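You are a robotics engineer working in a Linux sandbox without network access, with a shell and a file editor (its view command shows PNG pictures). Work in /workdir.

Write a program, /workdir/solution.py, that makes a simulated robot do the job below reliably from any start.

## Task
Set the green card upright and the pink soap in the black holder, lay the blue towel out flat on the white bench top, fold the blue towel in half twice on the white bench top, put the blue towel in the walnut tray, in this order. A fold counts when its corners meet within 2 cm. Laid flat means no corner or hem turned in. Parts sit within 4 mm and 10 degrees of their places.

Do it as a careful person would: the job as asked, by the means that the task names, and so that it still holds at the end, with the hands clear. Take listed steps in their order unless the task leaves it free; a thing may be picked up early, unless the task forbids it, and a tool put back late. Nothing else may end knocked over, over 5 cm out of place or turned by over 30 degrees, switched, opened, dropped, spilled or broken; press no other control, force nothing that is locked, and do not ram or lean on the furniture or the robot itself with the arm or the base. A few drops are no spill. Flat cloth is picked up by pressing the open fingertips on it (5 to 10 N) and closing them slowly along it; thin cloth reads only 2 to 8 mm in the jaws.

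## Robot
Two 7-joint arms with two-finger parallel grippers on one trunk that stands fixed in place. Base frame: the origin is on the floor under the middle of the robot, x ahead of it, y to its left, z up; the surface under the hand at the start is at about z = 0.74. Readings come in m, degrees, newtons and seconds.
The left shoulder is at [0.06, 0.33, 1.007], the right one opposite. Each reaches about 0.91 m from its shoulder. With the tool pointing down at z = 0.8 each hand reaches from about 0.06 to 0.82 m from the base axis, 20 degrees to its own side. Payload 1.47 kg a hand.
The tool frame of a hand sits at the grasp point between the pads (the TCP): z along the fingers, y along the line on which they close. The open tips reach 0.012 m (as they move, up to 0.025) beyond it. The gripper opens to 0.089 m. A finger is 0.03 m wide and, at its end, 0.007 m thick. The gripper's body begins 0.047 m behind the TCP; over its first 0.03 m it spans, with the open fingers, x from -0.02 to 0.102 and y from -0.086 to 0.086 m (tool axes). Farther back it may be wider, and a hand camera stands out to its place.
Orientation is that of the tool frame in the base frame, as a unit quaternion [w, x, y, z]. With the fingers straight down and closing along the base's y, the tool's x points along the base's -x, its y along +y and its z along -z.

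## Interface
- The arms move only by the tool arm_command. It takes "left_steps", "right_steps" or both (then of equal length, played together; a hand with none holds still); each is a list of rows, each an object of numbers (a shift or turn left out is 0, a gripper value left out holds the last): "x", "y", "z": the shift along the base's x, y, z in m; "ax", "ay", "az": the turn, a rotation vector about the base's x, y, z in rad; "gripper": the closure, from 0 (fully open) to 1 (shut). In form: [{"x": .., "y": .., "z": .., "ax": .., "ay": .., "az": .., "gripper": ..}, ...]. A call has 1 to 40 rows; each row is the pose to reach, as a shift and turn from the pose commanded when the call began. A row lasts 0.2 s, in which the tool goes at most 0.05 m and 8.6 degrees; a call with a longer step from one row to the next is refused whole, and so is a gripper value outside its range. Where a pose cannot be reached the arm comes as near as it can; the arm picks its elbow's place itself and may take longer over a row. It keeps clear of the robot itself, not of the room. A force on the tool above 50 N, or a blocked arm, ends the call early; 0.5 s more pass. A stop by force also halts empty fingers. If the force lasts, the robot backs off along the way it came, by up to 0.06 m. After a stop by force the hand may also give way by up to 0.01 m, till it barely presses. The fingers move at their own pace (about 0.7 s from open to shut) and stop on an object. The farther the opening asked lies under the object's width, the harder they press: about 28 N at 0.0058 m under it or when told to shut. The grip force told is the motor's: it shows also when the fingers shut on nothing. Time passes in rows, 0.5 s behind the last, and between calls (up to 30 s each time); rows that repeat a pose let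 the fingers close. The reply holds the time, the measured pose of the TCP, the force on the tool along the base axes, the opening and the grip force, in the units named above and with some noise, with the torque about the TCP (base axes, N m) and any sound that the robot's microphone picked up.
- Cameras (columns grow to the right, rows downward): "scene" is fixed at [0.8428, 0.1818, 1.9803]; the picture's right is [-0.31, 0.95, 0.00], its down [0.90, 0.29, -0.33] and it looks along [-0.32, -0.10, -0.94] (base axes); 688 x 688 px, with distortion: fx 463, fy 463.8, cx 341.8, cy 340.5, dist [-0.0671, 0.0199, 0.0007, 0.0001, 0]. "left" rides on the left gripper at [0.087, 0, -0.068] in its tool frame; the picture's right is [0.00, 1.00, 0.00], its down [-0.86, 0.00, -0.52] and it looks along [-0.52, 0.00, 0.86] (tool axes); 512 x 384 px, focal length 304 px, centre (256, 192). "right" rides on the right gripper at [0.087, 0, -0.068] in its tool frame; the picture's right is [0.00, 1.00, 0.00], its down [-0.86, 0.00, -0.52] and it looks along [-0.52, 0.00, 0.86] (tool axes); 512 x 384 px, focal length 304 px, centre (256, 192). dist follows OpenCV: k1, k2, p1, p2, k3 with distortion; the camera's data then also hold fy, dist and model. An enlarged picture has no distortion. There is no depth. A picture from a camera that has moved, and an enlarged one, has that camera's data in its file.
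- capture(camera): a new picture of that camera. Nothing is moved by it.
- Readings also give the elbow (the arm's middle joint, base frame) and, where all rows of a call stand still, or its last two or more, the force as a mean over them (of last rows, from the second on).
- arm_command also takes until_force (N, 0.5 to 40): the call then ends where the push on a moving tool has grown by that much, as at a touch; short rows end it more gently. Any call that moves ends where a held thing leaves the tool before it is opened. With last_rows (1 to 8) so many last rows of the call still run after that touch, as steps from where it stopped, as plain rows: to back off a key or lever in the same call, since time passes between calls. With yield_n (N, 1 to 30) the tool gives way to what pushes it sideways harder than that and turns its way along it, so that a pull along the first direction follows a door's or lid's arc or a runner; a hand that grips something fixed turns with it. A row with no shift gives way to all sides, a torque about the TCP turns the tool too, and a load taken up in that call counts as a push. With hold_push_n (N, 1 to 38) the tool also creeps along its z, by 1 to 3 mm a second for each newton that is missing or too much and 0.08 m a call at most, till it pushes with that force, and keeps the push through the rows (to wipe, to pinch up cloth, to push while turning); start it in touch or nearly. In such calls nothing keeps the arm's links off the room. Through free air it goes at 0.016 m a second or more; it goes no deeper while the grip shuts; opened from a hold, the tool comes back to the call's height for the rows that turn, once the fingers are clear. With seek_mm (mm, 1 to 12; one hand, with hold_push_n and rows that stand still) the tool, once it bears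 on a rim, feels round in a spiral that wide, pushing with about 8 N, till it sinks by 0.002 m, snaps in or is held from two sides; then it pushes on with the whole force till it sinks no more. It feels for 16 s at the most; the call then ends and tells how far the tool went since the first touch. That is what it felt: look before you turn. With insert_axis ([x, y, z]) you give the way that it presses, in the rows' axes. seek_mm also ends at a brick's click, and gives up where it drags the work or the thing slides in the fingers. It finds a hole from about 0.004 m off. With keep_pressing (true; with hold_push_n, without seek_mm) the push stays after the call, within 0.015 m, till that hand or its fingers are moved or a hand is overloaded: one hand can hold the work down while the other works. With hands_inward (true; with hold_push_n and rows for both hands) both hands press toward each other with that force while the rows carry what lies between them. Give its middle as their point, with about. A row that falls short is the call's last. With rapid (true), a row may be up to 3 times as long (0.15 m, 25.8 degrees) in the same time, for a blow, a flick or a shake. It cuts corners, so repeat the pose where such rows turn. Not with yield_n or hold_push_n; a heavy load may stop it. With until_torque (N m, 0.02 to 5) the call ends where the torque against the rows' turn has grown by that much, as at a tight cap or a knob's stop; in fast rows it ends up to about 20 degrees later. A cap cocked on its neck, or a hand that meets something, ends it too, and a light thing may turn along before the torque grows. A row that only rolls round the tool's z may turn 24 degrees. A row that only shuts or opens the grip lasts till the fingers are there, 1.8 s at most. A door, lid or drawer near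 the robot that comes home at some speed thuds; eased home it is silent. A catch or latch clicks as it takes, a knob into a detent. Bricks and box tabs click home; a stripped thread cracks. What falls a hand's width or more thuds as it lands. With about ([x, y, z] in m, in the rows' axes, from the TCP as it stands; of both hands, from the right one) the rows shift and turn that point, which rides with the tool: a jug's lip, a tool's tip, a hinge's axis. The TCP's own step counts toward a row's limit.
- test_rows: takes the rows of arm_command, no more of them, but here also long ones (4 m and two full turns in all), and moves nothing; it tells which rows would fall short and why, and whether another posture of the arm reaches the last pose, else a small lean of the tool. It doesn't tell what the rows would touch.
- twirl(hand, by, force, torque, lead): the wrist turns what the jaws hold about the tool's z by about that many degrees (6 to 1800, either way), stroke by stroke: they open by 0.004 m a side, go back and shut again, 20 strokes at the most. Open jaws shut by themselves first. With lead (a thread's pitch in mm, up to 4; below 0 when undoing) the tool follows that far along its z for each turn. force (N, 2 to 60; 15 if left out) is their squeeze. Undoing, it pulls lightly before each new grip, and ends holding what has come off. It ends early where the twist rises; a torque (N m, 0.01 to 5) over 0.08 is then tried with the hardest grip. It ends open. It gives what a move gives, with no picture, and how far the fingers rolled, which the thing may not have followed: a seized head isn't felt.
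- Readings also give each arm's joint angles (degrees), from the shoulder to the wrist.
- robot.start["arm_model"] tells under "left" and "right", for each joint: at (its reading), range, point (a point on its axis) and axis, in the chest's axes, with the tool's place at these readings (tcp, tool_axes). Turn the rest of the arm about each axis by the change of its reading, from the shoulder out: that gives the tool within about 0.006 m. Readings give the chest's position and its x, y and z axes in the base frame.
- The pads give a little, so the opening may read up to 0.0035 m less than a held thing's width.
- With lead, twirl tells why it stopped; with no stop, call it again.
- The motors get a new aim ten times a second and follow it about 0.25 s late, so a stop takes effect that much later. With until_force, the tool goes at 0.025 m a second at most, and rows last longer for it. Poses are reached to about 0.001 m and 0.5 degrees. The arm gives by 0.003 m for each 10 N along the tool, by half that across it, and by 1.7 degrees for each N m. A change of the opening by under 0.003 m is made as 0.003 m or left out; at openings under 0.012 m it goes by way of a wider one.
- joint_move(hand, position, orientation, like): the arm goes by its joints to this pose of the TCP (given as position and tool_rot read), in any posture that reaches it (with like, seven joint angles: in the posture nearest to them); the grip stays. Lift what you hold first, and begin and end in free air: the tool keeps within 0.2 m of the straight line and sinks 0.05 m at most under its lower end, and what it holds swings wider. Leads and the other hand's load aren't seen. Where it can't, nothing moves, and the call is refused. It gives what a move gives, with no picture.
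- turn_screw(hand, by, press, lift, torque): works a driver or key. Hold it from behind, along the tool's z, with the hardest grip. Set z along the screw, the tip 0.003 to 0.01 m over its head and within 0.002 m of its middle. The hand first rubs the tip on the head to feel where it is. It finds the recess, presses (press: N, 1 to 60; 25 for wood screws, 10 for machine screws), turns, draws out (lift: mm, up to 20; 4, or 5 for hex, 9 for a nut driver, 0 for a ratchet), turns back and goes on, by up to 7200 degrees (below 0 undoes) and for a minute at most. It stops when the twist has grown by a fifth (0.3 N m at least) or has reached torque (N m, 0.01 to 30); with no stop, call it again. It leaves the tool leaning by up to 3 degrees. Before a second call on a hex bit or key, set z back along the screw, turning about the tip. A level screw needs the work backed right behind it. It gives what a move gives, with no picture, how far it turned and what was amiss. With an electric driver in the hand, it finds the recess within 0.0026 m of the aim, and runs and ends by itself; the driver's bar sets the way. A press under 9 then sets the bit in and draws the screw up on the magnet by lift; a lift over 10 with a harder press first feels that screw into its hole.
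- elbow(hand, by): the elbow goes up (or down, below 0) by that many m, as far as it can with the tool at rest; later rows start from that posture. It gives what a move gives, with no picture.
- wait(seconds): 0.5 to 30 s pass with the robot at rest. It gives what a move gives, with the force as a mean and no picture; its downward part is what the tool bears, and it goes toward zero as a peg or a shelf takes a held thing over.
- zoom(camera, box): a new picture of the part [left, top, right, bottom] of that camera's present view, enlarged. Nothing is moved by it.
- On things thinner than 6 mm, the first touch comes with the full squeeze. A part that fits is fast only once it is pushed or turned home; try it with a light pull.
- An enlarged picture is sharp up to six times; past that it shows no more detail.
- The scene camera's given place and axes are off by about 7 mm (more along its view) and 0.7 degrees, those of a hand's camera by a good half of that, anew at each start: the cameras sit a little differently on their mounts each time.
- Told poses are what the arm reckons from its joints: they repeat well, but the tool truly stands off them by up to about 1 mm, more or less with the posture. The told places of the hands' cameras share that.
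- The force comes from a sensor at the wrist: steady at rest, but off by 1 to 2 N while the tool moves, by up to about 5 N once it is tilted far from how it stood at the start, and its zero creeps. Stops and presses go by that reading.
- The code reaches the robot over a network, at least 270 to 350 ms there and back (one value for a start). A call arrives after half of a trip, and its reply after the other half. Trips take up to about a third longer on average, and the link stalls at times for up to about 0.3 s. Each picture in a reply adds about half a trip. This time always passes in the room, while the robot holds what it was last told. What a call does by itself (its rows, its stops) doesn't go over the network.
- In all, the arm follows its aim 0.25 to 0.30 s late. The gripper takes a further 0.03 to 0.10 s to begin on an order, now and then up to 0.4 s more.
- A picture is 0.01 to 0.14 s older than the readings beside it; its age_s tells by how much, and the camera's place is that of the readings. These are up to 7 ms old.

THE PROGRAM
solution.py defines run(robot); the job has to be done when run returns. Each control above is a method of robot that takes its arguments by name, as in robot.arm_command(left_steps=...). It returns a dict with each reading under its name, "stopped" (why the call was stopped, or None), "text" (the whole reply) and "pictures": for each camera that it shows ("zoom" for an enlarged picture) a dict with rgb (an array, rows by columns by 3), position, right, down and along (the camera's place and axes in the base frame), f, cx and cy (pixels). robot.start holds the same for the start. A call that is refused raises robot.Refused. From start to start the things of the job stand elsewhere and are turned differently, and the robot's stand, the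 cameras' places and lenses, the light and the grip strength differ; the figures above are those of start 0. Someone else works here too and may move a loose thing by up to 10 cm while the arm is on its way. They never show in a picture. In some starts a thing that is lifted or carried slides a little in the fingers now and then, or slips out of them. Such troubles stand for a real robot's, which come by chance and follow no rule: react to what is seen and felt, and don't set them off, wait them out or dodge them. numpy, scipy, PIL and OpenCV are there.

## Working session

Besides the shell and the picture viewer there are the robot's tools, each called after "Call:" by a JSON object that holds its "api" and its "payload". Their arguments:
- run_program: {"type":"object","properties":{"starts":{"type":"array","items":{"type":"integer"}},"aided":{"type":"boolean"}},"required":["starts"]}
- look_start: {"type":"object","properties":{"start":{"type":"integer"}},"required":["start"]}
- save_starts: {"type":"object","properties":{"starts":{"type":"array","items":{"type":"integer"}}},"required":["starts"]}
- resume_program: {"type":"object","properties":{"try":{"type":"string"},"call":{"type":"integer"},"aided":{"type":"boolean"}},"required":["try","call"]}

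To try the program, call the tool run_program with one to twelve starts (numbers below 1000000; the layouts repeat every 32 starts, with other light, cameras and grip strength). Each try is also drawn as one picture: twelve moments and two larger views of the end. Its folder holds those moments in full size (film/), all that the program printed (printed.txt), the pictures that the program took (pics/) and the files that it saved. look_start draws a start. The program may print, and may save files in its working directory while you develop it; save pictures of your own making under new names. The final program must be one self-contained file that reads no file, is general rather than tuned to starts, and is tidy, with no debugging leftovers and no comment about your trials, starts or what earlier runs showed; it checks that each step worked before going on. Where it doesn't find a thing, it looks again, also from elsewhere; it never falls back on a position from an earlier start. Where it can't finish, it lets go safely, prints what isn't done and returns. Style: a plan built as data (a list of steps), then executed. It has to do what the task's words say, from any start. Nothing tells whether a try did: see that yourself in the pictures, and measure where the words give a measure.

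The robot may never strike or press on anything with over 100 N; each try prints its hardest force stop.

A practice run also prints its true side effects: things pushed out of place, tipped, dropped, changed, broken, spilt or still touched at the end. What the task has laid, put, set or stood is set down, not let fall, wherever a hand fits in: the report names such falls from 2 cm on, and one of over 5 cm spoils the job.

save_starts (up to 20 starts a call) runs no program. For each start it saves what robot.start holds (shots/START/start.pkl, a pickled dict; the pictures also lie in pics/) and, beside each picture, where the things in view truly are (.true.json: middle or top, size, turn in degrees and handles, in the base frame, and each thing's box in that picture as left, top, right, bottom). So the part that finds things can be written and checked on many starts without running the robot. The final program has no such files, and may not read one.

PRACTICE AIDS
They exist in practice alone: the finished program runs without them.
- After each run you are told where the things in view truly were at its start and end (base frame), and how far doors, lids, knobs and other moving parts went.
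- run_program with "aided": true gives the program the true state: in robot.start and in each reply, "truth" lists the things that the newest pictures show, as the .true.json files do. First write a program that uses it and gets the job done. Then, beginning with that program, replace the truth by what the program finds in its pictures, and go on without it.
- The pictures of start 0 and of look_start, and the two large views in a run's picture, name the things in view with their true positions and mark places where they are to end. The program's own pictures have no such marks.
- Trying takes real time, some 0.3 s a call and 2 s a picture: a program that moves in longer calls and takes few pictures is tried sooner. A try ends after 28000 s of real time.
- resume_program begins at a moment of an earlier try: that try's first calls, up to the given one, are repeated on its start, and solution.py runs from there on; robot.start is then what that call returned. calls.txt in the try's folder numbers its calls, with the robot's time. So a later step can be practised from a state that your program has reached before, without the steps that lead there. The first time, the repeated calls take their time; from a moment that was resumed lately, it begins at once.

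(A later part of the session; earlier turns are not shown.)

```bash
cd /workdir; cat src/a_base.py src/b_rig.py
```

```text
import math
from copy import copy
from functools import cached_property, partial
from itertools import cycle, product, takewhile
from typing import Callable, NamedTuple

import cv2
import numpy as np
from scipy import ndimage, optimize
from scipy.spatial import KDTree, distance_matrix
from scipy.spatial.transform import Rotation

HANDS = ("left", "right")
UP = np.array([0.0, 0.0, 1.0])
MAX_OPENING = 0.089
TIPS = 0.025
TOP = 0.74


# ---------------------------------------------------------------- geometry

def other(hand):
    return HANDS[1 - HANDS.index(hand)]


def unit(v):
    v = np.asarray(v, float)
    return v / max(np.linalg.norm(v), 1e-12)


def wrap(angle, period=360.0):
    return (angle + period / 2) % period - period / 2


def direction(angle):
    return np.array([math.cos(math.radians(angle)), math.sin(math.radians(angle))])


def angle_of(v):
    return math.degrees(math.atan2(v[1], v[0]))


def across(v):
    return np.array([-v[1], v[0]])


def at_height(xy, z):
    return np.array([xy[0], xy[1], z], float)


def turn(vector):
    return cv2.Rodrigues(np.asarray(vector, float))[0]


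def turn_vector(matrix):
    return Rotation.from_matrix(matrix).as_rotvec()


def tool_axes(heading, lean=(0.0, 0.0)):
    """Fingers down with the camera side towards `heading`, then the tips swung along `lean` (degrees)."""
    x = at_height(direction(heading), 0.0)
    upright = np.column_stack([x, np.cross(-UP, x), -UP])
    return turn(np.radians([lean[1], -lean[0], 0.0])) @ upright


def tip_reach(opening):
    """How far the fingertips stand beyond the tool point."""
    return TIPS - 0.013 * (opening / MAX_OPENING) ** 2


def box_corners(box):
    return np.array(list(product(*np.transpose(box))))


class Frame:
    """A place with three axes."""

    def __init__(self, origin, axes):
        self.origin, self.axes = np.array(origin, float), np.array(axes, float)

    @classmethod
    def level(cls, origin, yaw):
        return cls(origin, turn(UP * math.radians(yaw)))

    @property
    def yaw(self):
        return angle_of(self.axes[:, 0])

    @property
    def tilt(self):
        return math.degrees(math.acos(min(1.0, abs(self.axes[2, 2]))))

    def outward(self, points):
        return np.asarray(points, float) @ self.axes.T + self.origin

    def inward(self, points):
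        return (np.asarray(points, float) - self.origin) @ self.axes

    def inverse(self):
        return Frame(self.inward(np.zeros(3)), self.axes.T)

    def __matmul__(self, other):
        return Frame(self.outward(other.origin), self.axes @ other.axes)


class Chain:
    """Kinematics of one arm."""

    def __init__(self, model, chest, chest_axes):
        frame = np.array(chest_axes, float).T
        self.zero = np.radians(model["at"])
        self.limits = np.radians(model["range"])
        self.points = np.array(model["point"]) @ frame.T + chest
        self.axes = np.array([unit(frame @ a) for a in model["axis"]])
        self.tcp = frame @ model["tcp"] + chest
        self.tool = Rotation.from_matrix(frame @ np.array(model["tool_axes"]).T).as_matrix()
        self.shoulder = self.points[0]
        self.spin = np.sign(self.axes[0][2])

    def forward(self, q):
        rot, shift = np.eye(3), np.zeros(3)
        points, axes = np.empty((7, 3)), np.empty((7, 3))
        for i in range(7):
            points[i], axes[i] = rot @ self.points[i] + shift, rot @ self.axes[i]
            step = turn(axes[i] * (q[i] - self.zero[i]))
            rot, shift = step @ rot, step @ (shift - points[i]) + points[i]
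        return rot @ self.tcp + shift, rot @ self.tool, points, axes

    def azimuth(self, position):
        return angle_of(np.asarray(position)[:2] - self.shoulder[:2])

    def overreach(self, tips, leans):
        """By how much fingertips at a place are too far for the arm, or too near, with each of these leans of the fingers."""
        leans = np.radians(leans)
        size = np.linalg.norm(leans, axis=-1, keepdims=True)
        offset = tips - self.shoulder
        along = np.concatenate([leans * np.sinc(size / np.pi), -np.cos(size)], -1) @ offset
        wrist = np.hypot(along - 0.272, np.sqrt(offset @ offset - along ** 2) - 0.076)
        return np.abs(wrist - np.clip(wrist, 0.21, 0.625))

    def solve(self, position, axes, seed=None):
        """Elbow-up joint angles for a pose, or None."""
        if seed is None:
            azimuth = self.azimuth(position)
            roll = self.spin * wrap(azimuth - angle_of(axes[:, 0]))
            seed = np.radians([self.spin * azimuth, 20.0, 0.0, 100.0, 0.0, 80.0, roll])
        q = np.array(seed, float)
        for _ in range(40):
            tcp, tool, points, joint_axes = self.forward(q)
            error = np.r_[position - tcp, 0.3 * cv2.Rodrigues(axes @ tool.T)[0].ravel(), -0.02 * q[2]]
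            if np.linalg.norm(error[:6]) < 3e-4 and abs(q[2]) < 0.02:
                return q
            jacobian = np.vstack([np.cross(joint_axes, tcp - points).T, 0.3 * joint_axes.T, 0.02 * np.eye(7)[2]])
            step = np.linalg.solve(jacobian.T @ jacobian + 1e-5 * np.eye(7), jacobian.T @ error)
            q = np.clip(q + step * min(1.0, 0.4 / np.abs(step).max()), self.limits[:, 0] + 0.05, self.limits[:, 1] - 0.05)
            q[3] = max(q[3], math.radians(32.0))
        return None


# ---------------------------------------------------------------- the robot

class Trouble(Exception):
    """A step did not go as planned."""


class Pose:
    """A hand's place: where its shut fingertips are, the heading of its camera side, the fingers' lean, the opening."""

    BALLS = np.array([(0.0, 0.0, 0.0, 0.03), (0.0, -0.03, -0.05, 0.03), (0.0, 0.03, -0.05, 0.03), (0.085, 0.0, -0.07, 0.03),
                      (0.0, 0.0, -0.1, 0.05), (0.0, 0.0, -0.17, 0.055), (0.0, 0.0, -0.24, 0.06)])

    def __init__(self, position, heading, lean=(0.0, 0.0), opening=None):
        self.position = np.array(position, float)
        self.heading = float(heading)
        self.lean = np.array(lean, float)
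        self.opening = opening

    @classmethod
    def of(cls, tool):
        fingers = tool.axes[:, 2]
        lean = unit(fingers[:2]) * math.degrees(math.atan2(np.linalg.norm(fingers[:2]), -fingers[2]))
        upright = turn(np.radians([-lean[1], lean[0], 0.0])) @ tool.axes
        return cls(tool.origin + TIPS * fingers, angle_of(upright[:, 0]), lean)

    @cached_property
    def axes(self):
        return tool_axes(self.heading, self.lean)

    @property
    def tcp(self):
        return self.position - TIPS * self.axes[:, 2]

    @property
    def tool(self):
        return Frame(self.tcp, self.axes)

    def but(self, shift=(0.0, 0.0, 0.0), z=None, **changes):
        fields = dict(position=self.position, heading=self.heading, lean=self.lean, opening=None)
        fields.update(changes)
        pose = Pose(**fields)
        pose.position += shift
        if z is not None:
            pose.position[2] = z
        return pose

    def clearance(self, points, opening):
        """The least distance from the hand, with its camera, to these points."""
        if not len(points):
            return 1.0
        local, half = self.tool.inward(points), opening / 2
        local[:, 1] = np.abs(local[:, 1])
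        parts = np.array([[(-0.016, 0.0, -0.03), (0.016, half + 0.012, tip_reach(opening))],
                          [(-0.02, 0.0, -0.2), (0.02, half + 0.042, -0.022)],
                          [(-0.04, 0.0, -0.2), (0.105, 0.045, -0.047)]])
        outside = np.maximum(parts[:, :1] - local, local - parts[:, 1:])
        return float((np.linalg.norm(np.maximum(outside, 0), axis=2) + np.minimum(outside.max(2), 0)).min())


class Rig:
    """The robot's calls, with its newest readings."""

    def __init__(self, robot):
        self.robot = robot
        self.state, self.loads = dict(robot.start), {}
        chest = np.array(self.state["chest position"], float)
        self.chain = {h: Chain(robot.start["arm_model"][h], chest, self.state["chest axes"]) for h in HANDS}

    def call(self, control, **arguments):
        reply = getattr(self.robot, control)(**arguments)
        self.state.update(reply)
        return reply

    def tool(self, hand):
        w, x, y, z = self.state[hand + "_tool_rot"]
        return Frame(self.state[hand + "_position"], Rotation.from_quat([x, y, z, w]).as_matrix())

    def pose(self, hand):
        return Pose.of(self.tool(hand))

    def position(self, hand):
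        return self.pose(hand).position

    def opening(self, hand):
        return self.state[hand + "_opening"]

    def force(self, hand):
        return np.array(self.state[hand + "_ft_force"], float)

    def joints(self, hand):
        return np.array(self.state[hand + "_joint angles"], float)

    def solids(self, hand):
        """Sets of points whose hulls hold the arm's links, the hand and its camera."""
        joints, tool = self.chain[hand].forward(np.radians(self.joints(hand)))[2], self.tool(hand)
        ball = 0.068 * np.array([unit(way) for way in product((-1, 0, 1), repeat=3)])
        line = [joints[0], joints[3], joints[4], joints[5], joints[6], tool.outward(UP * -0.14)]
        links = [np.vstack([a + ball, b + ball]) for a, b in zip(line, line[1:])]
        parts = [[(-0.02, -0.03, -0.05), (0.02, 0.03, TIPS)], [(-0.04, -0.065, -0.14), (0.04, 0.065, -0.03)],
                 [(0.0, -0.025, -0.1), (0.115, 0.025, -0.045)]]
        return links + [tool.outward(box_corners(part)) for part in parts]

    def roll(self, hand, pose):
        """The wrist's turn away from its middle."""
        return wrap(pose.heading - self.chain[hand].azimuth(pose.position))

    def leaning(self, hand, pose, line=None):
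        """The pose with the fingers swung out or in, along `line` if given, as far as the arm needs to reach it."""
        outward = unit((pose.position - self.chain[hand].shoulder)[:2])
        way = outward if line is None else line * np.copysign(1.0, line @ outward)
        leans = pose.lean + np.outer(sorted(range(55, -26, -1), key=abs), way)
        return pose.but(lean=leans[np.argmin(self.chain[hand].overreach(pose.position, leans))], opening=pose.opening)

    def gap(self, poses, forearms=True):
        """The room between the arms, with these hands at these poses and any other where it is."""
        balls = []
        for hand, chain in self.chain.items():
            pose = poses.get(hand) or self.pose(hand)
            balls.append(np.column_stack([pose.tool.outward(Pose.BALLS[:, :3]), Pose.BALLS[:, 3]]))
            joints = chain.solve(pose.tcp, pose.axes) if forearms else None
            if joints is not None:
                elbow, wrist = chain.forward(joints)[2][[3, 5]]
                balls[-1] = np.vstack([balls[-1], np.insert(np.linspace(elbow, wrist, 8), 3, 0.06, axis=1)])
        return (distance_matrix(balls[0][:, :3], balls[1][:, :3]) - balls[0][:, 3:] - balls[1][:, 3]).min()

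    def between(self, hand, a, b, share):
        """The pose part way from a to b, with the wrist turning the way that its range allows."""
        chain = self.chain[hand]
        sweep = wrap(chain.azimuth(b.position) - chain.azimuth(a.position)) + self.roll(hand, b) - self.roll(hand, a)
        return Pose(a.position + share * (b.position - a.position), a.heading + share * sweep,
                    a.lean + share * (b.lean - a.lean), b.opening)

    def sample(self, paths, speed):
        """Poses one row apart along the hands' paths."""
        last = {h: self.pose(h) for h in paths}
        rows = {h: [] for h in paths}
        for leg in range(max(len(p) for p in paths.values())):
            goals = {h: p[min(leg, len(p) - 1)] for h, p in paths.items()}
            count = 1
            for h, goal in goals.items():
                half = self.between(h, last[h], goal, 0.5)
                spin = 2 * math.hypot(half.heading - last[h].heading, np.linalg.norm(half.lean - last[h].lean))
                shift = np.linalg.norm(goal.position - last[h].position) + TIPS * math.radians(spin) * 0.5
                count = max(count, math.ceil(shift / min(0.2 * speed, 0.045)), math.ceil(spin / 7.5))
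            for h, goal in goals.items():
                rows[h] += [self.between(h, last[h], goal, (i + 1) / count) for i in range(count)]
            last = goals
        return rows

    @staticmethod
    def row(pose, tool):
        values = np.r_[pose.tcp - tool.origin, turn_vector(pose.axes @ tool.axes.T)]
        row = dict(zip(("x", "y", "z", "ax", "ay", "az"), values.tolist()))
        if pose.opening is not None:
            row["gripper"] = float(np.clip(1.0 - pose.opening / MAX_OPENING, 0.0, 1.0))
        return row

    def miss(self, hand, pose):
        """How far the hand is from a pose, in rows."""
        tool = self.tool(hand)
        spin = np.degrees(np.linalg.norm(turn_vector(pose.axes @ tool.axes.T)))
        return max(np.linalg.norm(pose.tcp - tool.origin) / 0.05, spin / 8.6)

    def play(self, rows, **options):
        """Sends poses as rows, in as few calls as may be. Returns why the arms stopped, or None."""
        rows = {h: list(poses) for h, poses in rows.items()}
        while all(rows.values()):
            gap = max(self.miss(h, poses[0]) for h, poses in rows.items())
            if gap > 1.8:
                return "an arm fell short"
            steps = {}
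            for h, poses in rows.items():
                if gap > 0.98:
                    poses.insert(0, self.between(h, self.pose(h), poses[0], 0.5))
                tool = self.tool(h)
                near = takewhile(lambda p: np.linalg.norm(turn_vector(p.axes @ tool.axes.T)) < 2.8, poses[:40])
                steps[h] = [self.row(pose, tool) for pose in near]
            count = min(len(s) for s in steps.values())
            reply = self.call("arm_command", **{h + "_steps": s[:count] for h, s in steps.items()}, **options)
            if reply["stopped"]:
                for hand in rows:
                    if f"({hand} hand): the held thing left" in reply["stopped"]:
                        self.loads.pop(hand, None)
                return reply["stopped"]
            rows = {h: poses[count:] for h, poses in rows.items()}
        return None

    def move(self, paths, speed=0.235, **options):
        rows = self.sample(paths, speed)
        room = min(self.gap(dict(zip(rows, poses)), False) for poses in zip(*rows.values()))
        if room < min(0.005, self.gap({}, False) - 0.002):
            return "the hands would meet"
        return self.play(rows, **options)

    def go(self, paths, speed=0.235):
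        """A move that has to arrive."""
        stopped = self.move(paths, speed)
        if stopped or any(self.miss(h, path[-1]) > 0.4 for h, path in paths.items()):
            raise Trouble(stopped or "an arm fell short")

    def route(self, hand, goal, height):
        """Up to a safe height, over, and down to the goal."""
        start, goal = self.pose(hand), self.leaning(hand, goal)
        if np.linalg.norm((goal.position - start.position)[:2]) < 0.012 and abs(wrap(goal.heading - start.heading)) < 6:
            return [goal] * 3
        return [self.leaning(hand, start.but(z=max(height, start.position[2]))),
                self.leaning(hand, goal.but(z=max(height, goal.position[2]), opening=goal.opening)), goal]

    def travel(self, goals, height=TOP + 0.13):
        self.go({h: self.route(h, goal, height) for h, goal in goals.items()})

    def grip(self, openings):
        self.play({h: [self.pose(h).but(opening=opening)] for h, opening in openings.items()})

    def rise(self, hands, z, speed=0.18):
        low = [h for h in hands if self.position(h)[2] < z - 0.005]
        if low:
            self.play(self.sample({h: [self.leaning(h, self.pose(h).but(z=z))] for h in low}, speed))

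    def raise_elbows(self, hands):
        for hand in hands:
            if abs(np.sin(np.radians(self.joints(hand)[1:3])).prod()) > 0.22:
                self.call("elbow", hand=hand, by=0.3)

    def unwind(self, hand, pose):
        """Goes to a pose by the joints, ending with the elbow up."""
        self.rise([hand], TOP + 0.18)
        if self.position(hand)[2] < TOP + 0.14:
            raise Trouble(f"the {hand} hand cannot rise")
        joints = self.chain[hand].solve(pose.tcp, pose.axes)
        x, y, z, w = Rotation.from_matrix(pose.axes).as_quat().tolist()
        try:
            self.call("joint_move", hand=hand, position=pose.tcp.tolist(), orientation=[w, x, y, z],
                      like=np.degrees(joints).tolist())
        except self.robot.Refused:
            self.move({hand: [pose]})
```

```bash
cd /workdir; cat src/h_cloth.py src/i_flat.py
```

```text
# ---------------------------------------------------------------- handling cloth

SIDE = {"left": 1, "right": -1}


class Room:
    """The free part of the bench."""

    def __init__(self, station):
        self.bench = station.bench
        self.shoulders = {h: chain.shoulder[:2] for h, chain in station.rig.chain.items()}
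        self.grid = grid = Grid(self.bench.low - 0.4, self.bench.high + 0.3, 0.004)
        cells = np.insert(grid.places(np.ones(grid.shape, bool)), 2, TOP, axis=1)
        clutter = KDTree(np.vstack([station.clutter, (9, 9)])).query(cells[:, :2], distance_upper_bound=0.02)[0] < 0.01
        holder, tray = (np.all(np.abs(station.where(shape).inward(cells)[:, :2]) < shape.size[:2] / 2 + extra, axis=1)
                        for shape, extra in ((HOLDER, 0.006), (TRAY, 0.0)))
        self.space, self.headroom = self.distances(clutter | holder | tray), self.distances(clutter | holder)

    def distances(self, taken):
        taken = ndimage.binary_fill_holes(taken.reshape(self.grid.shape))
        return (ndimage.distance_transform_edt(~taken) - ndimage.distance_transform_edt(taken)) * self.grid.cell

    def apart(self, places):
        """How far the arms, seen from above, keep from each other with the hands at these places."""
        gaps = []
        for hand in HANDS:
            arm, point = places[hand] - self.shoulders[hand], places[other(hand)] - self.shoulders[hand]
            share = np.clip(np.sum(arm * point, 1) / np.sum(arm * arm, 1), 0.0, 1.0)
            crossed = (SIDE[hand] * (arm[:, 0] * point[:, 1] - arm[:, 1] * point[:, 0]) > 0) & (share < 1)
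            gaps.append(np.linalg.norm(point - share[:, None] * arm, axis=1) * np.where(crossed, -1, 1))
        return np.min(gaps, axis=0)

    def site(self, length, widths, reaches, pairs=(), yaws=range(-45, 46, 5), overhang=0.0, bare=None):
        """The best place for a patch of cloth with these widths along its length, after its cost.

        Each of `reaches` is a hand, a point of the patch and how far from the shoulder that may lie at most;
        each of `pairs` gives points at which the two hands have to be at once. The back end may overhang the bench.
        Where `bare` is given, only that point has to lie on the bare bench, and the rest may lie over the tray."""
        patch = np.array(list(product(np.linspace(-0.5, 0.5, 13), repeat=2)))
        patch *= np.column_stack([np.full(len(patch), length), np.interp(patch[:, 0], np.linspace(-0.5, 0.5, len(widths)), widths)])
        centres = self.bench.low + np.array(list(product(np.arange(0.08, 0.42, 0.01), np.arange(0.3, 1.05, 0.01))))
        centres = centres[self.grid.read(self.space, centres) > 0.4 * self.grid.read(self.space, centres).max()]
        options = []
        for yaw in yaws:
            axes = turn(UP * math.radians(yaw))[:2, :2]
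            points = centres[:, None] + patch @ axes.T
            space = self.grid.read(self.space, points).min(1)
            margin = self.bench.margin(points[:, patch[:, 0] >= overhang - length / 2]).min(1)
            cost = 3 * np.maximum(0.06 - space, 0) + 0.002 * abs(wrap(yaw, 180)) + 4 * np.maximum(0.29 - points[..., 0].min(1), 0)
            if bare is not None:
                space = np.minimum(self.grid.read(self.headroom, points).min(1) - 0.01,
                                   self.grid.read(self.space, centres + axes @ bare) - 0.06)
                margin = np.minimum(margin, self.bench.margin(centres + axes @ bare) - 0.05)
            cost += (100 * np.maximum(0.008 - space, 0) + 400 * np.maximum(-0.01 - space, 0)
                     + 100 * np.maximum(0.015 - margin, 0) + 3 * np.maximum(0.05 - margin, 0))
            for hand, point, limit in reaches:
                reach = np.linalg.norm(centres + axes @ point - self.shoulders[hand], axis=1)
                cost += 2 * np.maximum(reach - limit + 0.1, 0) + 25 * np.abs(reach - np.clip(reach, 0.29, limit))
            for pair in pairs:
                cost += 15 * np.maximum(0.2 - self.apart({h: centres + axes @ point for h, point in pair.items()}), 0)
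            options.append((cost.min(), yaw, centres[cost.argmin()]))
        cost, yaw, centre = min(options, key=lambda option: option[0])
        return cost, Frame.level(at_height(centre, TOP), yaw)


class Pinch:
    """Where and how cloth is taken. The fingers close across `hem`, which points from the grip along the held edge.

    The hand shifts by `sweep` while they close, so that one finger can stand still."""

    def __init__(self, place, hem, opening=0.05, force=8.0, tilt=(0.0, 0.0), height=0.008, sweep=(0.0, 0.0)):
        self.place, self.hem, self.tilt, self.sweep = (np.array(v, float) for v in (place, hem, tilt, sweep))
        self.opening, self.force, self.height = opening, force, height

    @classmethod
    def at(cls, corner, along):
        """Across the one of a corner's hems that runs nearest to `along`."""
        hem, side = sorted(corner.edges, key=lambda edge: -edge @ along)
        return cls(corner.tip + 0.019 * hem + 0.021 * side, hem)


class Cloth:
    """Sees, pinches, carries and lays the towel."""

    def __init__(self, station):
        self.station, self.rig, self.eyes = station, station.rig, station.eyes
        self.holding = station.pinching
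        self.centre, self.yaw = None, 0.0
        self.tray_slid = False

    def make_room(self, points, wanted):
        """Slides the tray a little aside, but only once, where it is nearer to these points than is wanted. Returns whether."""
        tray = self.station.where(TRAY)
        local = tray.inward(np.insert(points, 2, TOP, axis=1))[:, :2]
        way, room = -np.sign(local[:, 1].mean()) * tray.axes[:, 1], Room(self.station)
        log('  tray gap', np.linalg.norm(np.maximum(np.abs(local) - TRAY.size[:2] / 2, 0), axis=1).min())  # DEV
        if (self.tray_slid or np.linalg.norm(np.maximum(np.abs(local) - TRAY.size[:2] / 2, 0), axis=1).min() > wanted
                or room.grid.read(room.headroom, TRAY.points(tray) + 0.04 * way).min() < 0.005):
            return False

        def fingers():
            return Pinch((self.station.where(TRAY).origin + 0.065 * way)[:2], way[:2], 0.07, height=0.005)

        _, facing, hand = min((*self.approach(h, fingers()), h) for h in HANDS)
        self.hover({hand: fingers()}, {hand: facing})
        self.station.look_again(TRAY)
        pose = self.pose_for(hand, fingers(), facing)
        self.rig.go({hand: [pose.but(UP * 0.03)]})
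        if not self.rig.move({hand: [pose]}, 0.025, until_force=4):
            self.tray_slid = True
            self.rig.go({hand: [self.rig.leaning(hand, pose.but(shift * way), way[:2]) for shift in (0.06, 0.045)]}, 0.04)
        self.rig.rise([hand], TOP + 0.14)
        self.station.survey()
        return True

    def park(self, but=(), back=0.0):
        self.station.park([h for h in HANDS if h not in self.holding and h not in but], back)

    def look(self, z=TOP + 0.005):
        """The towel's silhouette in the scene camera, with the free hands out of the way."""
        self.park()
        for _ in range(3):
            if self.centre is None:
                self.centre = self.find()
            view = self.eyes.look("scene", self.station.level_points(self.centre - 0.27, self.centre + 0.27, 2))
            outline = Outline(view, self.centre, 0.36, z)
            dev_outline(self, view, outline)  # DEV
            if outline.area < 0.008:
                self.centre = None
                continue
            self.centre = (outline.border.min(0) + outline.border.max(0)) / 2
            if view.inside(view.project(np.insert(outline.border, 2, TOP, axis=1)), 3).mean() > 0.97:
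                break
        if self.centre is None:
            raise Trouble("the blue towel is not to be seen")
        self.station.heap = outline.points[::9]
        return outline

    def sheet(self, z):
        """The silhouette of the flat or folded towel, and its corners."""
        outline = self.look(z)
        corners = outline.sheet(self.yaw)
        self.yaw = angle_of(corners[2].tip + corners[3].tip - corners[0].tip - corners[1].tip)
        return outline, corners

    def find(self):
        bench = self.station.bench
        for back in (0.0, 0.1):
            self.park(back=back)
            outline = Outline(self.eyes.look("scene"), (bench.low + bench.high) / 2, 0.72)
            if outline.area > 0.008:
                return outline.points.mean(0)
        raise Trouble("the blue towel is not to be seen")

    def pose_for(self, hand, pinch, facing):
        """The open fingertips just over the cloth, both equally high unless the pinch has a tilt."""
        pose = Pose(at_height(pinch.place, TOP + pinch.height), angle_of(pinch.hem) + facing, pinch.tilt, pinch.opening)
        pose = self.rig.leaning(hand, pose, pinch.hem)
        return pose.but(UP * 0.012 * abs(pose.axes[2, 0]), opening=pinch.opening)

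    def passable(self, hand, pose):
        """The pose, leaning as the arm needs it and raised over what stands on the bench."""
        obstacles = self.station.obstacles()
        for lift in np.arange(0.0, 0.06, 0.004):
            raised = self.rig.leaning(hand, pose.but(UP * lift))
            if raised.clearance(obstacles, 0.05) > 0.008:
                break
        if lift: log('  raised', hand, lift)  # DEV
        return raised

    def effort(self, hand, pose):
        roll = abs(self.rig.roll(hand, pose))
        return (roll / 180 + 0.3 * max(roll - 160, 0) + 10 * (roll > 172) + (np.linalg.norm(pose.lean) / 14) ** 2
                + 2000 * self.rig.chain[hand].overreach(pose.position, pose.lean))

    def approach(self, hand, pinch):
        """The better way round for the hand at a pinch, after its cost; above 10 it is not to be had."""
        options, obstacles = [], self.station.obstacles()
        for facing in (180, 0):
            pose = self.pose_for(hand, pinch, facing)
            cost = (self.effort(hand, pose) + (facing == 0) + 1500 * max(0.008 - pose.clearance(obstacles, pinch.opening), 0)
                    + 500 * max(0.022 - self.station.bench.margin(pinch.place), 0))
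            options.append((cost + (self.hindrance({hand: pose}) if other(hand) in self.holding else 0.0), facing))
        return min(options)

    def hindrance(self, poses):
        """What it costs that the arms come close to each other at these poses, or over them."""
        return 250 * max(0.05 - min(self.rig.gap({h: pose.but(UP * z) for h, pose in poses.items()}) for z in (0.0, 0.11)), 0)

    def crowding(self, pinches):
        return self.hindrance({h: self.pose_for(h, pinch, self.approach(h, pinch)[1]) for h, pinch in pinches.items()})

    def close_look(self, hand, corner, z=TOP + 0.005, within=0.035):
        """A corner as the hand's camera shows it, or None where it is not near its expected place."""
        view = self.eyes.look(hand, self.station.level_points(corner.tip - within - 0.04, corner.tip + within + 0.04, 2))
        outline = Outline(view, corner.tip, within + 0.065, z)
        near = [c for c in outline.corners if np.linalg.norm(c.tip - corner.tip) < within and c.inward @ corner.inward > 0.85]
        dev_corner(self, hand, view, outline, corner, near)  # DEV
        return near[0] if near else None

    def layers(self, camera, corner, z):
        """At a corner of the folded towel: the tip of the top layer, and the tips that stand out furthest."""
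        middle = corner.tip + 0.025 * corner.inward
        view = self.eyes.look(camera, self.station.level_points(middle - 0.075, middle + 0.075, 2))
        top, outer = Outline(view, middle, 0.1, z).layers(corner.inward)
        dev_layers(self, camera, view, corner, z, top, outer)  # DEV
        return top, outer

    def hover(self, pinches, facings):
        self.park(but=pinches)
        self.rig.travel({h: self.pose_for(h, p, facings[h]).but(z=TOP + 0.1, opening=p.opening) for h, p in pinches.items()})

    def take_corners(self, corners, hems):
        """Hovers over corners, looks at them closely and pinches each across a hem. Returns them as last seen."""
        pinches = {h: Pinch.at(corner, hems[h]) for h, corner in corners.items()}
        facings = {h: self.approach(h, pinch)[1] for h, pinch in pinches.items()}
        self.hover(pinches, facings)
        closer = {h: self.close_look(h, corner) for h, corner in corners.items()}
        if not all(closer.values()):
            raise Trouble("a corner of the towel is not where it was")
        self.pinch({h: Pinch.at(corner, hems[h]) for h, corner in closer.items()}, facings)
        return closer

    def pinch(self, pinches, facings, feel=False):
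        """Lowers the open fingertips, presses them on the cloth and closes them slowly."""
        poses = {h: self.pose_for(h, pinch, facings[h]) for h, pinch in pinches.items()}
        above = {h: self.rig.leaning(h, pose.but(z=TOP + 0.06, opening=pose.opening)) for h, pose in poses.items()}
        self.rig.go({h: [above[h]] + [poses[h]] * (not feel) for h in poses}, 0.12)
        if feel:
            self.rig.move({h: [pose] for h, pose in poses.items()}, 0.025, until_force=3)
        shares = np.r_[np.zeros(4), np.linspace(0, 1, 10 if any(p.sweep.any() for p in pinches.values()) else 4)[1:]]
        rows = {h: [self.rig.pose(h).but(at_height(p.sweep * min(1.1 * share, 1), 0.0), opening=p.opening * (1 - share))
                    for share in shares] for h, p in pinches.items()}
        self.holding.update(facings)
        self.rig.play(rows, hold_push_n=max(p.force for p in pinches.values()))
        show(self.rig, 'pinched lean %s' % [round(np.linalg.norm(p.lean)) for p in poses.values()])  # DEV
        self.check_grips()

    def walk(self, hand, pinch, facing, step):
        """Presses the open fingertips on the top layer and moves it by a step, first with one finger, then with the other."""
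        pose, shares = self.pose_for(hand, pinch, facing), np.r_[np.zeros(3), np.linspace(0, 1, 11), 1.0]
        self.rig.go({hand: [pose]}, 0.12)
        self.rig.play({hand: [pose.but(at_height(step * share, 0.0), opening=pinch.opening - np.linalg.norm(step) * (1 - abs(1 - 2 * share)))
                              for share in shares]}, hold_push_n=pinch.force)
        self.rig.rise([hand], TOP + 0.1, 0.1)

    def empty_hands(self):
        return [h for h in self.holding if self.rig.opening(h) < 0.0018]

    def check_grips(self):
        if self.empty_hands():
            raise Trouble("the fingers hold no cloth")

    def let_go(self, hands, opening=0.05):
        rows = {h: [self.rig.pose(h).but(opening=opening)] * 2 for h in hands}
        for hand in rows:
            self.holding.pop(hand, None)
        if rows:
            self.rig.play(rows)
            self.rig.rise(rows, TOP + 0.14)

    def put_down(self):
        """Lowers whatever cloth is held onto free bench and lets go of it."""
        self.let_go(self.empty_hands())
        try:
            if self.holding and (self.edge()[0][2] > TOP + 0.05 or self.station.bench.margin(self.edge()[0]) < 0.02):
                self.park()
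                site = Room(self.station).site(0.34, [0.3], [(h, (0.1, SIDE[h] * 0.1), 0.7) for h in self.holding])[1]
                self.raise_grips()
                self.centre = site.origin[:2]
                self.carry(site, [(-0.05, 0.35), (0.1, 0.035)], 0.2 * (len(self.holding) - 1))
        finally:
            self.let_go(self.holding)

    def edge(self):
        """The middle, direction and span of what the hands hold."""
        places = [self.rig.position(h) for h in HANDS if h in self.holding]
        line = places[0] - places[-1]
        return np.mean(places, 0), wrap(angle_of(line) - 90), np.linalg.norm(line[:2])

    def path(self, stops, twist=0.0):
        """The holding hands' poses through these stops: each a middle, a direction and a span of the held edge."""
        middle, yaw, span = self.edge()
        last, line = np.r_[middle, yaw if len(self.holding) == 2 else stops[0][1], span], []
        for index, (middle, yaw, span) in enumerate(stops):
            stop = np.r_[middle, yaw, span]
            count = math.ceil(max(np.linalg.norm((stop - last)[:3]) / 0.085, abs(stop[3] - last[3]) / 20, 1))
            line += [(last + share * (stop - last), (1 - share) * (index == 0)) for share in np.linspace(0, 1, count + 1)[1:]]
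            last = stop
        paths = {}
        for hand, facing in self.holding.items():
            places = [stop[:3] + at_height(SIDE[hand] * stop[4] / 2 * across(direction(stop[3])), 0.0) for stop, _ in line]
            azimuths = np.array([self.rig.chain[hand].azimuth(place) for place in places])
            rolls = np.array([stop[3] for stop, _ in line]) - 90 * SIDE[hand] + facing + twist - azimuths
            rolls = np.unwrap(np.r_[self.rig.roll(hand, self.rig.pose(hand)), rolls], period=360)
            rolls = np.clip(rolls[1:] + (rolls[0] - rolls[1]) * np.array([lag for _, lag in line]), -160, 160)
            paths[hand] = [self.passable(hand, Pose(*pose)) for pose in zip(places, azimuths + rolls)]
        return paths

    def carry(self, site, stops, span=0.0, twist=0.0):
        """Takes the held edge along a site's middle line, through stops given by their place along it and height."""
        self.rig.go(self.path([(site.outward((x, 0.0, z)), wrap(site.yaw, 180), span) for x, z in stops], twist), 0.22)
        self.check_grips()

    def raise_grips(self, z=TOP + 0.11):
        self.rig.go({h: [self.rig.leaning(h, self.rig.pose(h).but(z=max(z, self.rig.position(h)[2])))] for h in self.holding}, 0.15)
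        self.rig.raise_elbows(self.holding)
        self.check_grips()

    def stretch(self, limit):
        """Draws the hands apart till the cloth is taut. Returns the span."""
        middle, yaw, _ = self.edge()
        stopped = self.rig.move(self.path([(middle, yaw, limit)]), 0.025, until_force=2)
        show(self.rig, f'stretched {self.edge()[2]:.3f}')  # DEV
        self.check_grips()
        return self.edge()[2] if stopped else limit


# ---------------------------------------------------------------- laying the towel out

class Spreader:
    """Lays the towel out flat: it finds its way to the two corners of a short hem, lifts them and draws the rest out."""

    SHORT, LONG = 0.31, 0.44   # the most that the grips on a short and on a long hem are apart
    HALF = np.array([LENGTH, WIDTH]) / 2

    def __init__(self, cloth):
        self.cloth, self.rig, self.station = cloth, cloth.rig, cloth.station
        self.twists = cycle((0, 70, -70, 180))
        self.doubts, self.failed = {}, []
        self.room = self.site = self.trails = self.kept = None

    def choose_site(self):
        self.room = Room(self.station)
        self.trails = {h: self.trail_site(h) for h in HANDS}
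        reaches = [(h, (end * (LENGTH / 2 - 0.04), SIDE[h] * 0.13), limit) for h in HANDS for end, limit in ((1, 0.82), (-1, 0.72))]
        cost, self.site = self.room.site(LENGTH, [WIDTH], reaches)
        log('  flat site', round(cost, 2), self.site.origin[:2].round(2), round(self.site.yaw))  # DEV

    def trail_site(self, anchor):
        """Where one hand can draw the towel out behind it so that the other gets at its corners, after the cost."""
        free = other(anchor)
        reaches = [(anchor, (0.21, 0.0), 0.68), (anchor, (-0.25, 0.0), 0.8), (free, (0.2, 0.0), 0.76), (free, (0.02, 0.0), 0.72)]
        pairs = [{anchor: (-0.25, 0.0), free: point} for point in ((0.02, 0.06), (0.02, -0.06), (0.2, 0.0))]
        return self.room.site(0.52, [0.1, 0.24, 0.24], reaches, pairs, range(-180, 180, 10), 0.09)

    def wide_site(self, anchor, span):
        """Where the hands can lay a long hem or a diagonal so that the free hand then gets at the next corner, after the cost."""
        widths, options = [0.24 if span > self.LONG else span + 0.04, span + 0.04], []
        for way in (-1, 1):
            ends = [{h: (x, SIDE[h] * way * span / 2) for h in HANDS} for x in (-0.19, 0.13)]
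            corner = (-0.1, SIDE[anchor] * way * (widths[0] / 2 - 0.02))
            reaches = [(h, end[h], limit) for h in HANDS for end, limit in zip(ends, (0.85, 0.8))] + [(other(anchor), corner, 0.77)]
            yaws = np.arange(-60, 61, 10) + 90 * (1 - way)
            options.append(self.room.site(0.29, widths, reaches, ends + [{**ends[1], other(anchor): corner}], yaws, bare=corner))
        return min(options, key=lambda option: option[0])

    def cost(self, hand, corner, along):
        tried = sum(np.linalg.norm(place - corner.tip) < 0.012 for place in self.failed)
        return self.cloth.approach(hand, Pinch.at(corner, along))[0] + corner.doubt + 3 * tried

    def take(self, corners, hems):
        self.failed += [corner.tip for corner in corners.values()]
        self.doubts.update({h: corner.doubt for h, corner in corners.items()})
        self.doubts.update({h: corner.doubt for h, corner in self.cloth.take_corners(corners, hems).items()})
        self.cloth.raise_grips()
        self.failed.clear()
        dev_held(self.cloth)  # DEV

    def take_pair(self, outline):
        """Takes two free corners, if there are such; best those that a whole short hem joins."""
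        options = []
        for left, right in product([c for c in outline.corners if c.doubt < 2.5], repeat=2):
            span, along = np.linalg.norm(right.tip - left.tip), unit(right.tip - left.tip)
            if span > 0.19 and along[1] < 0.4:
                corners, hems = {"left": left, "right": right}, {"left": along, "right": -along}
                cost = (sum(self.cost(h, corners[h], hems[h]) + corners[h].doubt + 10 * (1 - (corners[h].edges @ hems[h]).max())
                            for h in HANDS) + 3 * (1 + along[1]) + 80 * max(0.28 - span, 0) + 4 * (span > self.SHORT)
                        + self.cloth.crowding({h: Pinch.at(corners[h], hems[h]) for h in HANDS}))
                options.append((cost, corners, hems))
        cost, corners, hems = min(options, key=lambda option: option[0], default=(99, None, None))
        log('  pair', round(cost, 1), np.round([o[0] for o in options], 1))  # DEV
        if cost < 16:
            self.take(corners, hems)
        return cost < 16

    def take_first(self, outline):
        """Takes a free corner, if there is one."""
        options = [(self.cost(h, c, hem) + 2 * max(self.trails[h][0] - self.trails[other(h)][0], 0), h, c, hem)
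                   for h in HANDS for c in outline.corners for hem in c.edges]
        cost, hand, corner, hem = min(options, key=lambda option: option[0], default=(99, None, None, None))
        if cost < 10:
            self.take({hand: corner}, {hand: hem})
        return cost < 10

    def take_second(self, outline, reach=1.0, limit=17):
        """Takes another corner with the free hand, best one that a short hem joins to the held one."""
        anchor, = self.cloth.holding
        hand, held, options = other(anchor), self.rig.position(anchor)[:2], []
        for corner in outline.corners:
            span = np.linalg.norm(held - corner.tip)
            for hem in corner.edges if 0.16 < span < reach and corner.doubt < 5 else []:
                joined = hem @ unit(held - corner.tip) > 0.85
                cost = corner.doubt + 2 * (not joined) + 4 * (span > self.SHORT) + 60 * max(0.225 - span, 0)
                options.append((cost + self.cost(hand, corner, hem), corner, hem))
        cost, corner, hem = min(options, key=lambda option: option[0], default=(99, None, None))
        dev_trail(self.cloth, outline, 'second')  # DEV
        log('  second', round(cost, 1), np.round([o[0] for o in options], 1))  # DEV
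        if cost < limit:
            self.take({hand: corner}, {hand: hem})
        return cost < limit

    def haul(self, outline):
        """Draws the heap to where both hands get at it, and so also changes its shape."""
        goal = self.room.site(0.34, [0.3], [(h, (0.1, 0.0), 0.68) for h in HANDS])[1].origin[:2]
        depth = ndimage.distance_transform_edt(outline.mask) * outline.grid.cell
        places = outline.grid.places((depth > 0.025) & (depth < 0.035))
        middle = outline.points.mean(0)
        way = goal - middle if np.linalg.norm(goal - middle) > 0.05 else direction(np.random.uniform(0, 360)) * 0.08
        pinches = [Pinch(places[np.argmax(places @ way)], direction(angle), 0.06) for angle in (0, 45, 90, 135)]
        _, facing, hand, pinch = min([(*self.cloth.approach(h, p), h, p) for h in HANDS for p in pinches], key=lambda o: o[0])
        self.cloth.hover({hand: pinch}, {hand: facing})
        self.cloth.pinch({hand: pinch}, {hand: facing}, feel=True)
        pose = self.rig.pose(hand).but(lean=(0.0, 0.0))
        self.rig.go({hand: [self.rig.leaning(hand, pose.but(at_height(way * share, 0.0), z=TOP + z))
                            for share, z in ((0.1, 0.07), (0.9, 0.07), (1.0, 0.03))]}, 0.15)
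        self.cloth.let_go([hand])

    def trail(self):
        """Lets the towel hang from one corner and draws it out over the bench."""
        anchor, = self.cloth.holding
        site = self.trails[anchor][1]
        self.cloth.park()
        self.cloth.raise_grips()
        self.cloth.carry(site, [(0.21, 0.55), (0.2, 0.5), (-0.2, 0.08), (-0.25, 0.04)], twist=next(self.twists) * -SIDE[anchor])
        self.cloth.centre = site.origin[:2]

    def hang(self):
        """Lifts the two held corners and finds out how far apart they are."""
        start = max(-0.29, 0.2 - self.site.origin[0])
        self.cloth.carry(self.site, [(-0.1, 0.3), (start, 0.46)], float(np.clip(self.cloth.edge()[2] - 0.02, 0.2, 0.36)))
        return self.cloth.stretch(0.5)

    def lay_wide(self, span):
        """Lays a long hem or a diagonal down, so that the other corners show, and keeps one end of it."""
        sites = {h: self.wide_site(h, span) for h in HANDS}
        self.kept = min(HANDS, key=lambda h: sites[h][0] + self.doubts[h] + (h == self.kept))
        log('  wide', self.kept, {h: (round(c, 1), s.origin[:2].round(2).tolist(), round(s.yaw)) for h, (c, s) in sites.items()})  # DEV
        site, drop = sites[self.kept][1], 0.27 if span < self.LONG else 0.23
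        stops = [(-0.17, 0.4), (-0.19, drop + 0.01), (-0.1, drop - 0.025), (-0.04, drop - 0.08), (0.09, 0.06), (0.13, 0.025)]
        self.cloth.carry(site, stops, span - 0.01)
        self.cloth.centre = site.origin[:2]
        self.cloth.let_go([other(self.kept)])

    def draw_out(self, span):
        """Draws the towel, held by a short hem, away from the robot onto the bench; its lower hem meets the top trailing."""
        start, end = self.site.inward(self.cloth.edge()[0])[0], LENGTH / 2 - 0.04
        stops = [(start + 0.01, 0.43), (start + 0.12, 0.395), (start + 0.2, 0.33), (end - 0.05, 0.06), (end, 0.02)]
        self.cloth.carry(self.site, stops, span - 0.006)
        self.cloth.let_go(HANDS)
        self.cloth.centre, self.cloth.yaw = self.site.origin[:2], wrap(self.site.yaw, 180)

    def advance(self):
        """One move towards a flat towel, by what the hands hold. Returns whether it ended with the towel drawn out."""
        if not self.cloth.holding:
            outline = self.cloth.look()
            if not self.take_pair(outline) and not self.take_first(outline):
                self.haul(outline)
        elif len(self.cloth.holding) == 1:
            self.trail()
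            self.take_second(self.cloth.look())
        else:
            span = self.hang()
            if span < 0.285:
                self.draw_out(span)
                return True
            self.lay_wide(span)
            outline = self.cloth.look()
            spare = sum(corner.doubt < 1 for corner in outline.corners) > 1
            if not self.take_second(outline, self.SHORT, 7 if spare else 14) and spare:
                self.cloth.let_go(list(self.cloth.holding))
        return False

    def lies_flat(self):
        outline, corners = self.cloth.sheet(TOP + 0.005)
        tips = np.array([corner.tip for corner in corners])
        spans = np.linalg.norm(tips[[0, 1, 2, 3, 0, 1]] - tips[[1, 2, 3, 0, 2, 3]], axis=1)
        full = np.array([WIDTH, LENGTH] * 2 + [math.hypot(WIDTH, LENGTH)] * 2)
        scale = np.clip(np.median(spans / full), 0.985, 1.015)
        filled = outline.area / cv2.contourArea(tips.astype(np.float32))
        log('  flat?', ((spans / scale - full) * 1000).round(), round(scale, 3), round(filled, 3))  # DEV
        dev_measure(self, tips)  # DEV
        return np.all(np.abs(spans / scale - full) < 0.013) and 0.96 < filled < 1.04

    def spread(self):
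        self.choose_site()
        if self.cloth.make_room(self.site.outward(self.station.level_points(-self.HALF, self.HALF) - UP * TOP)[:, :2], 0.022):
            self.choose_site()
        for _ in range(12):
            try:
                if self.advance():
                    return
            except Trouble as trouble:
                show(self.rig, f'trouble {trouble}')  # DEV
                self.cloth.let_go(self.cloth.empty_hands())
        raise Trouble("no short hem of the towel could be taken")
```

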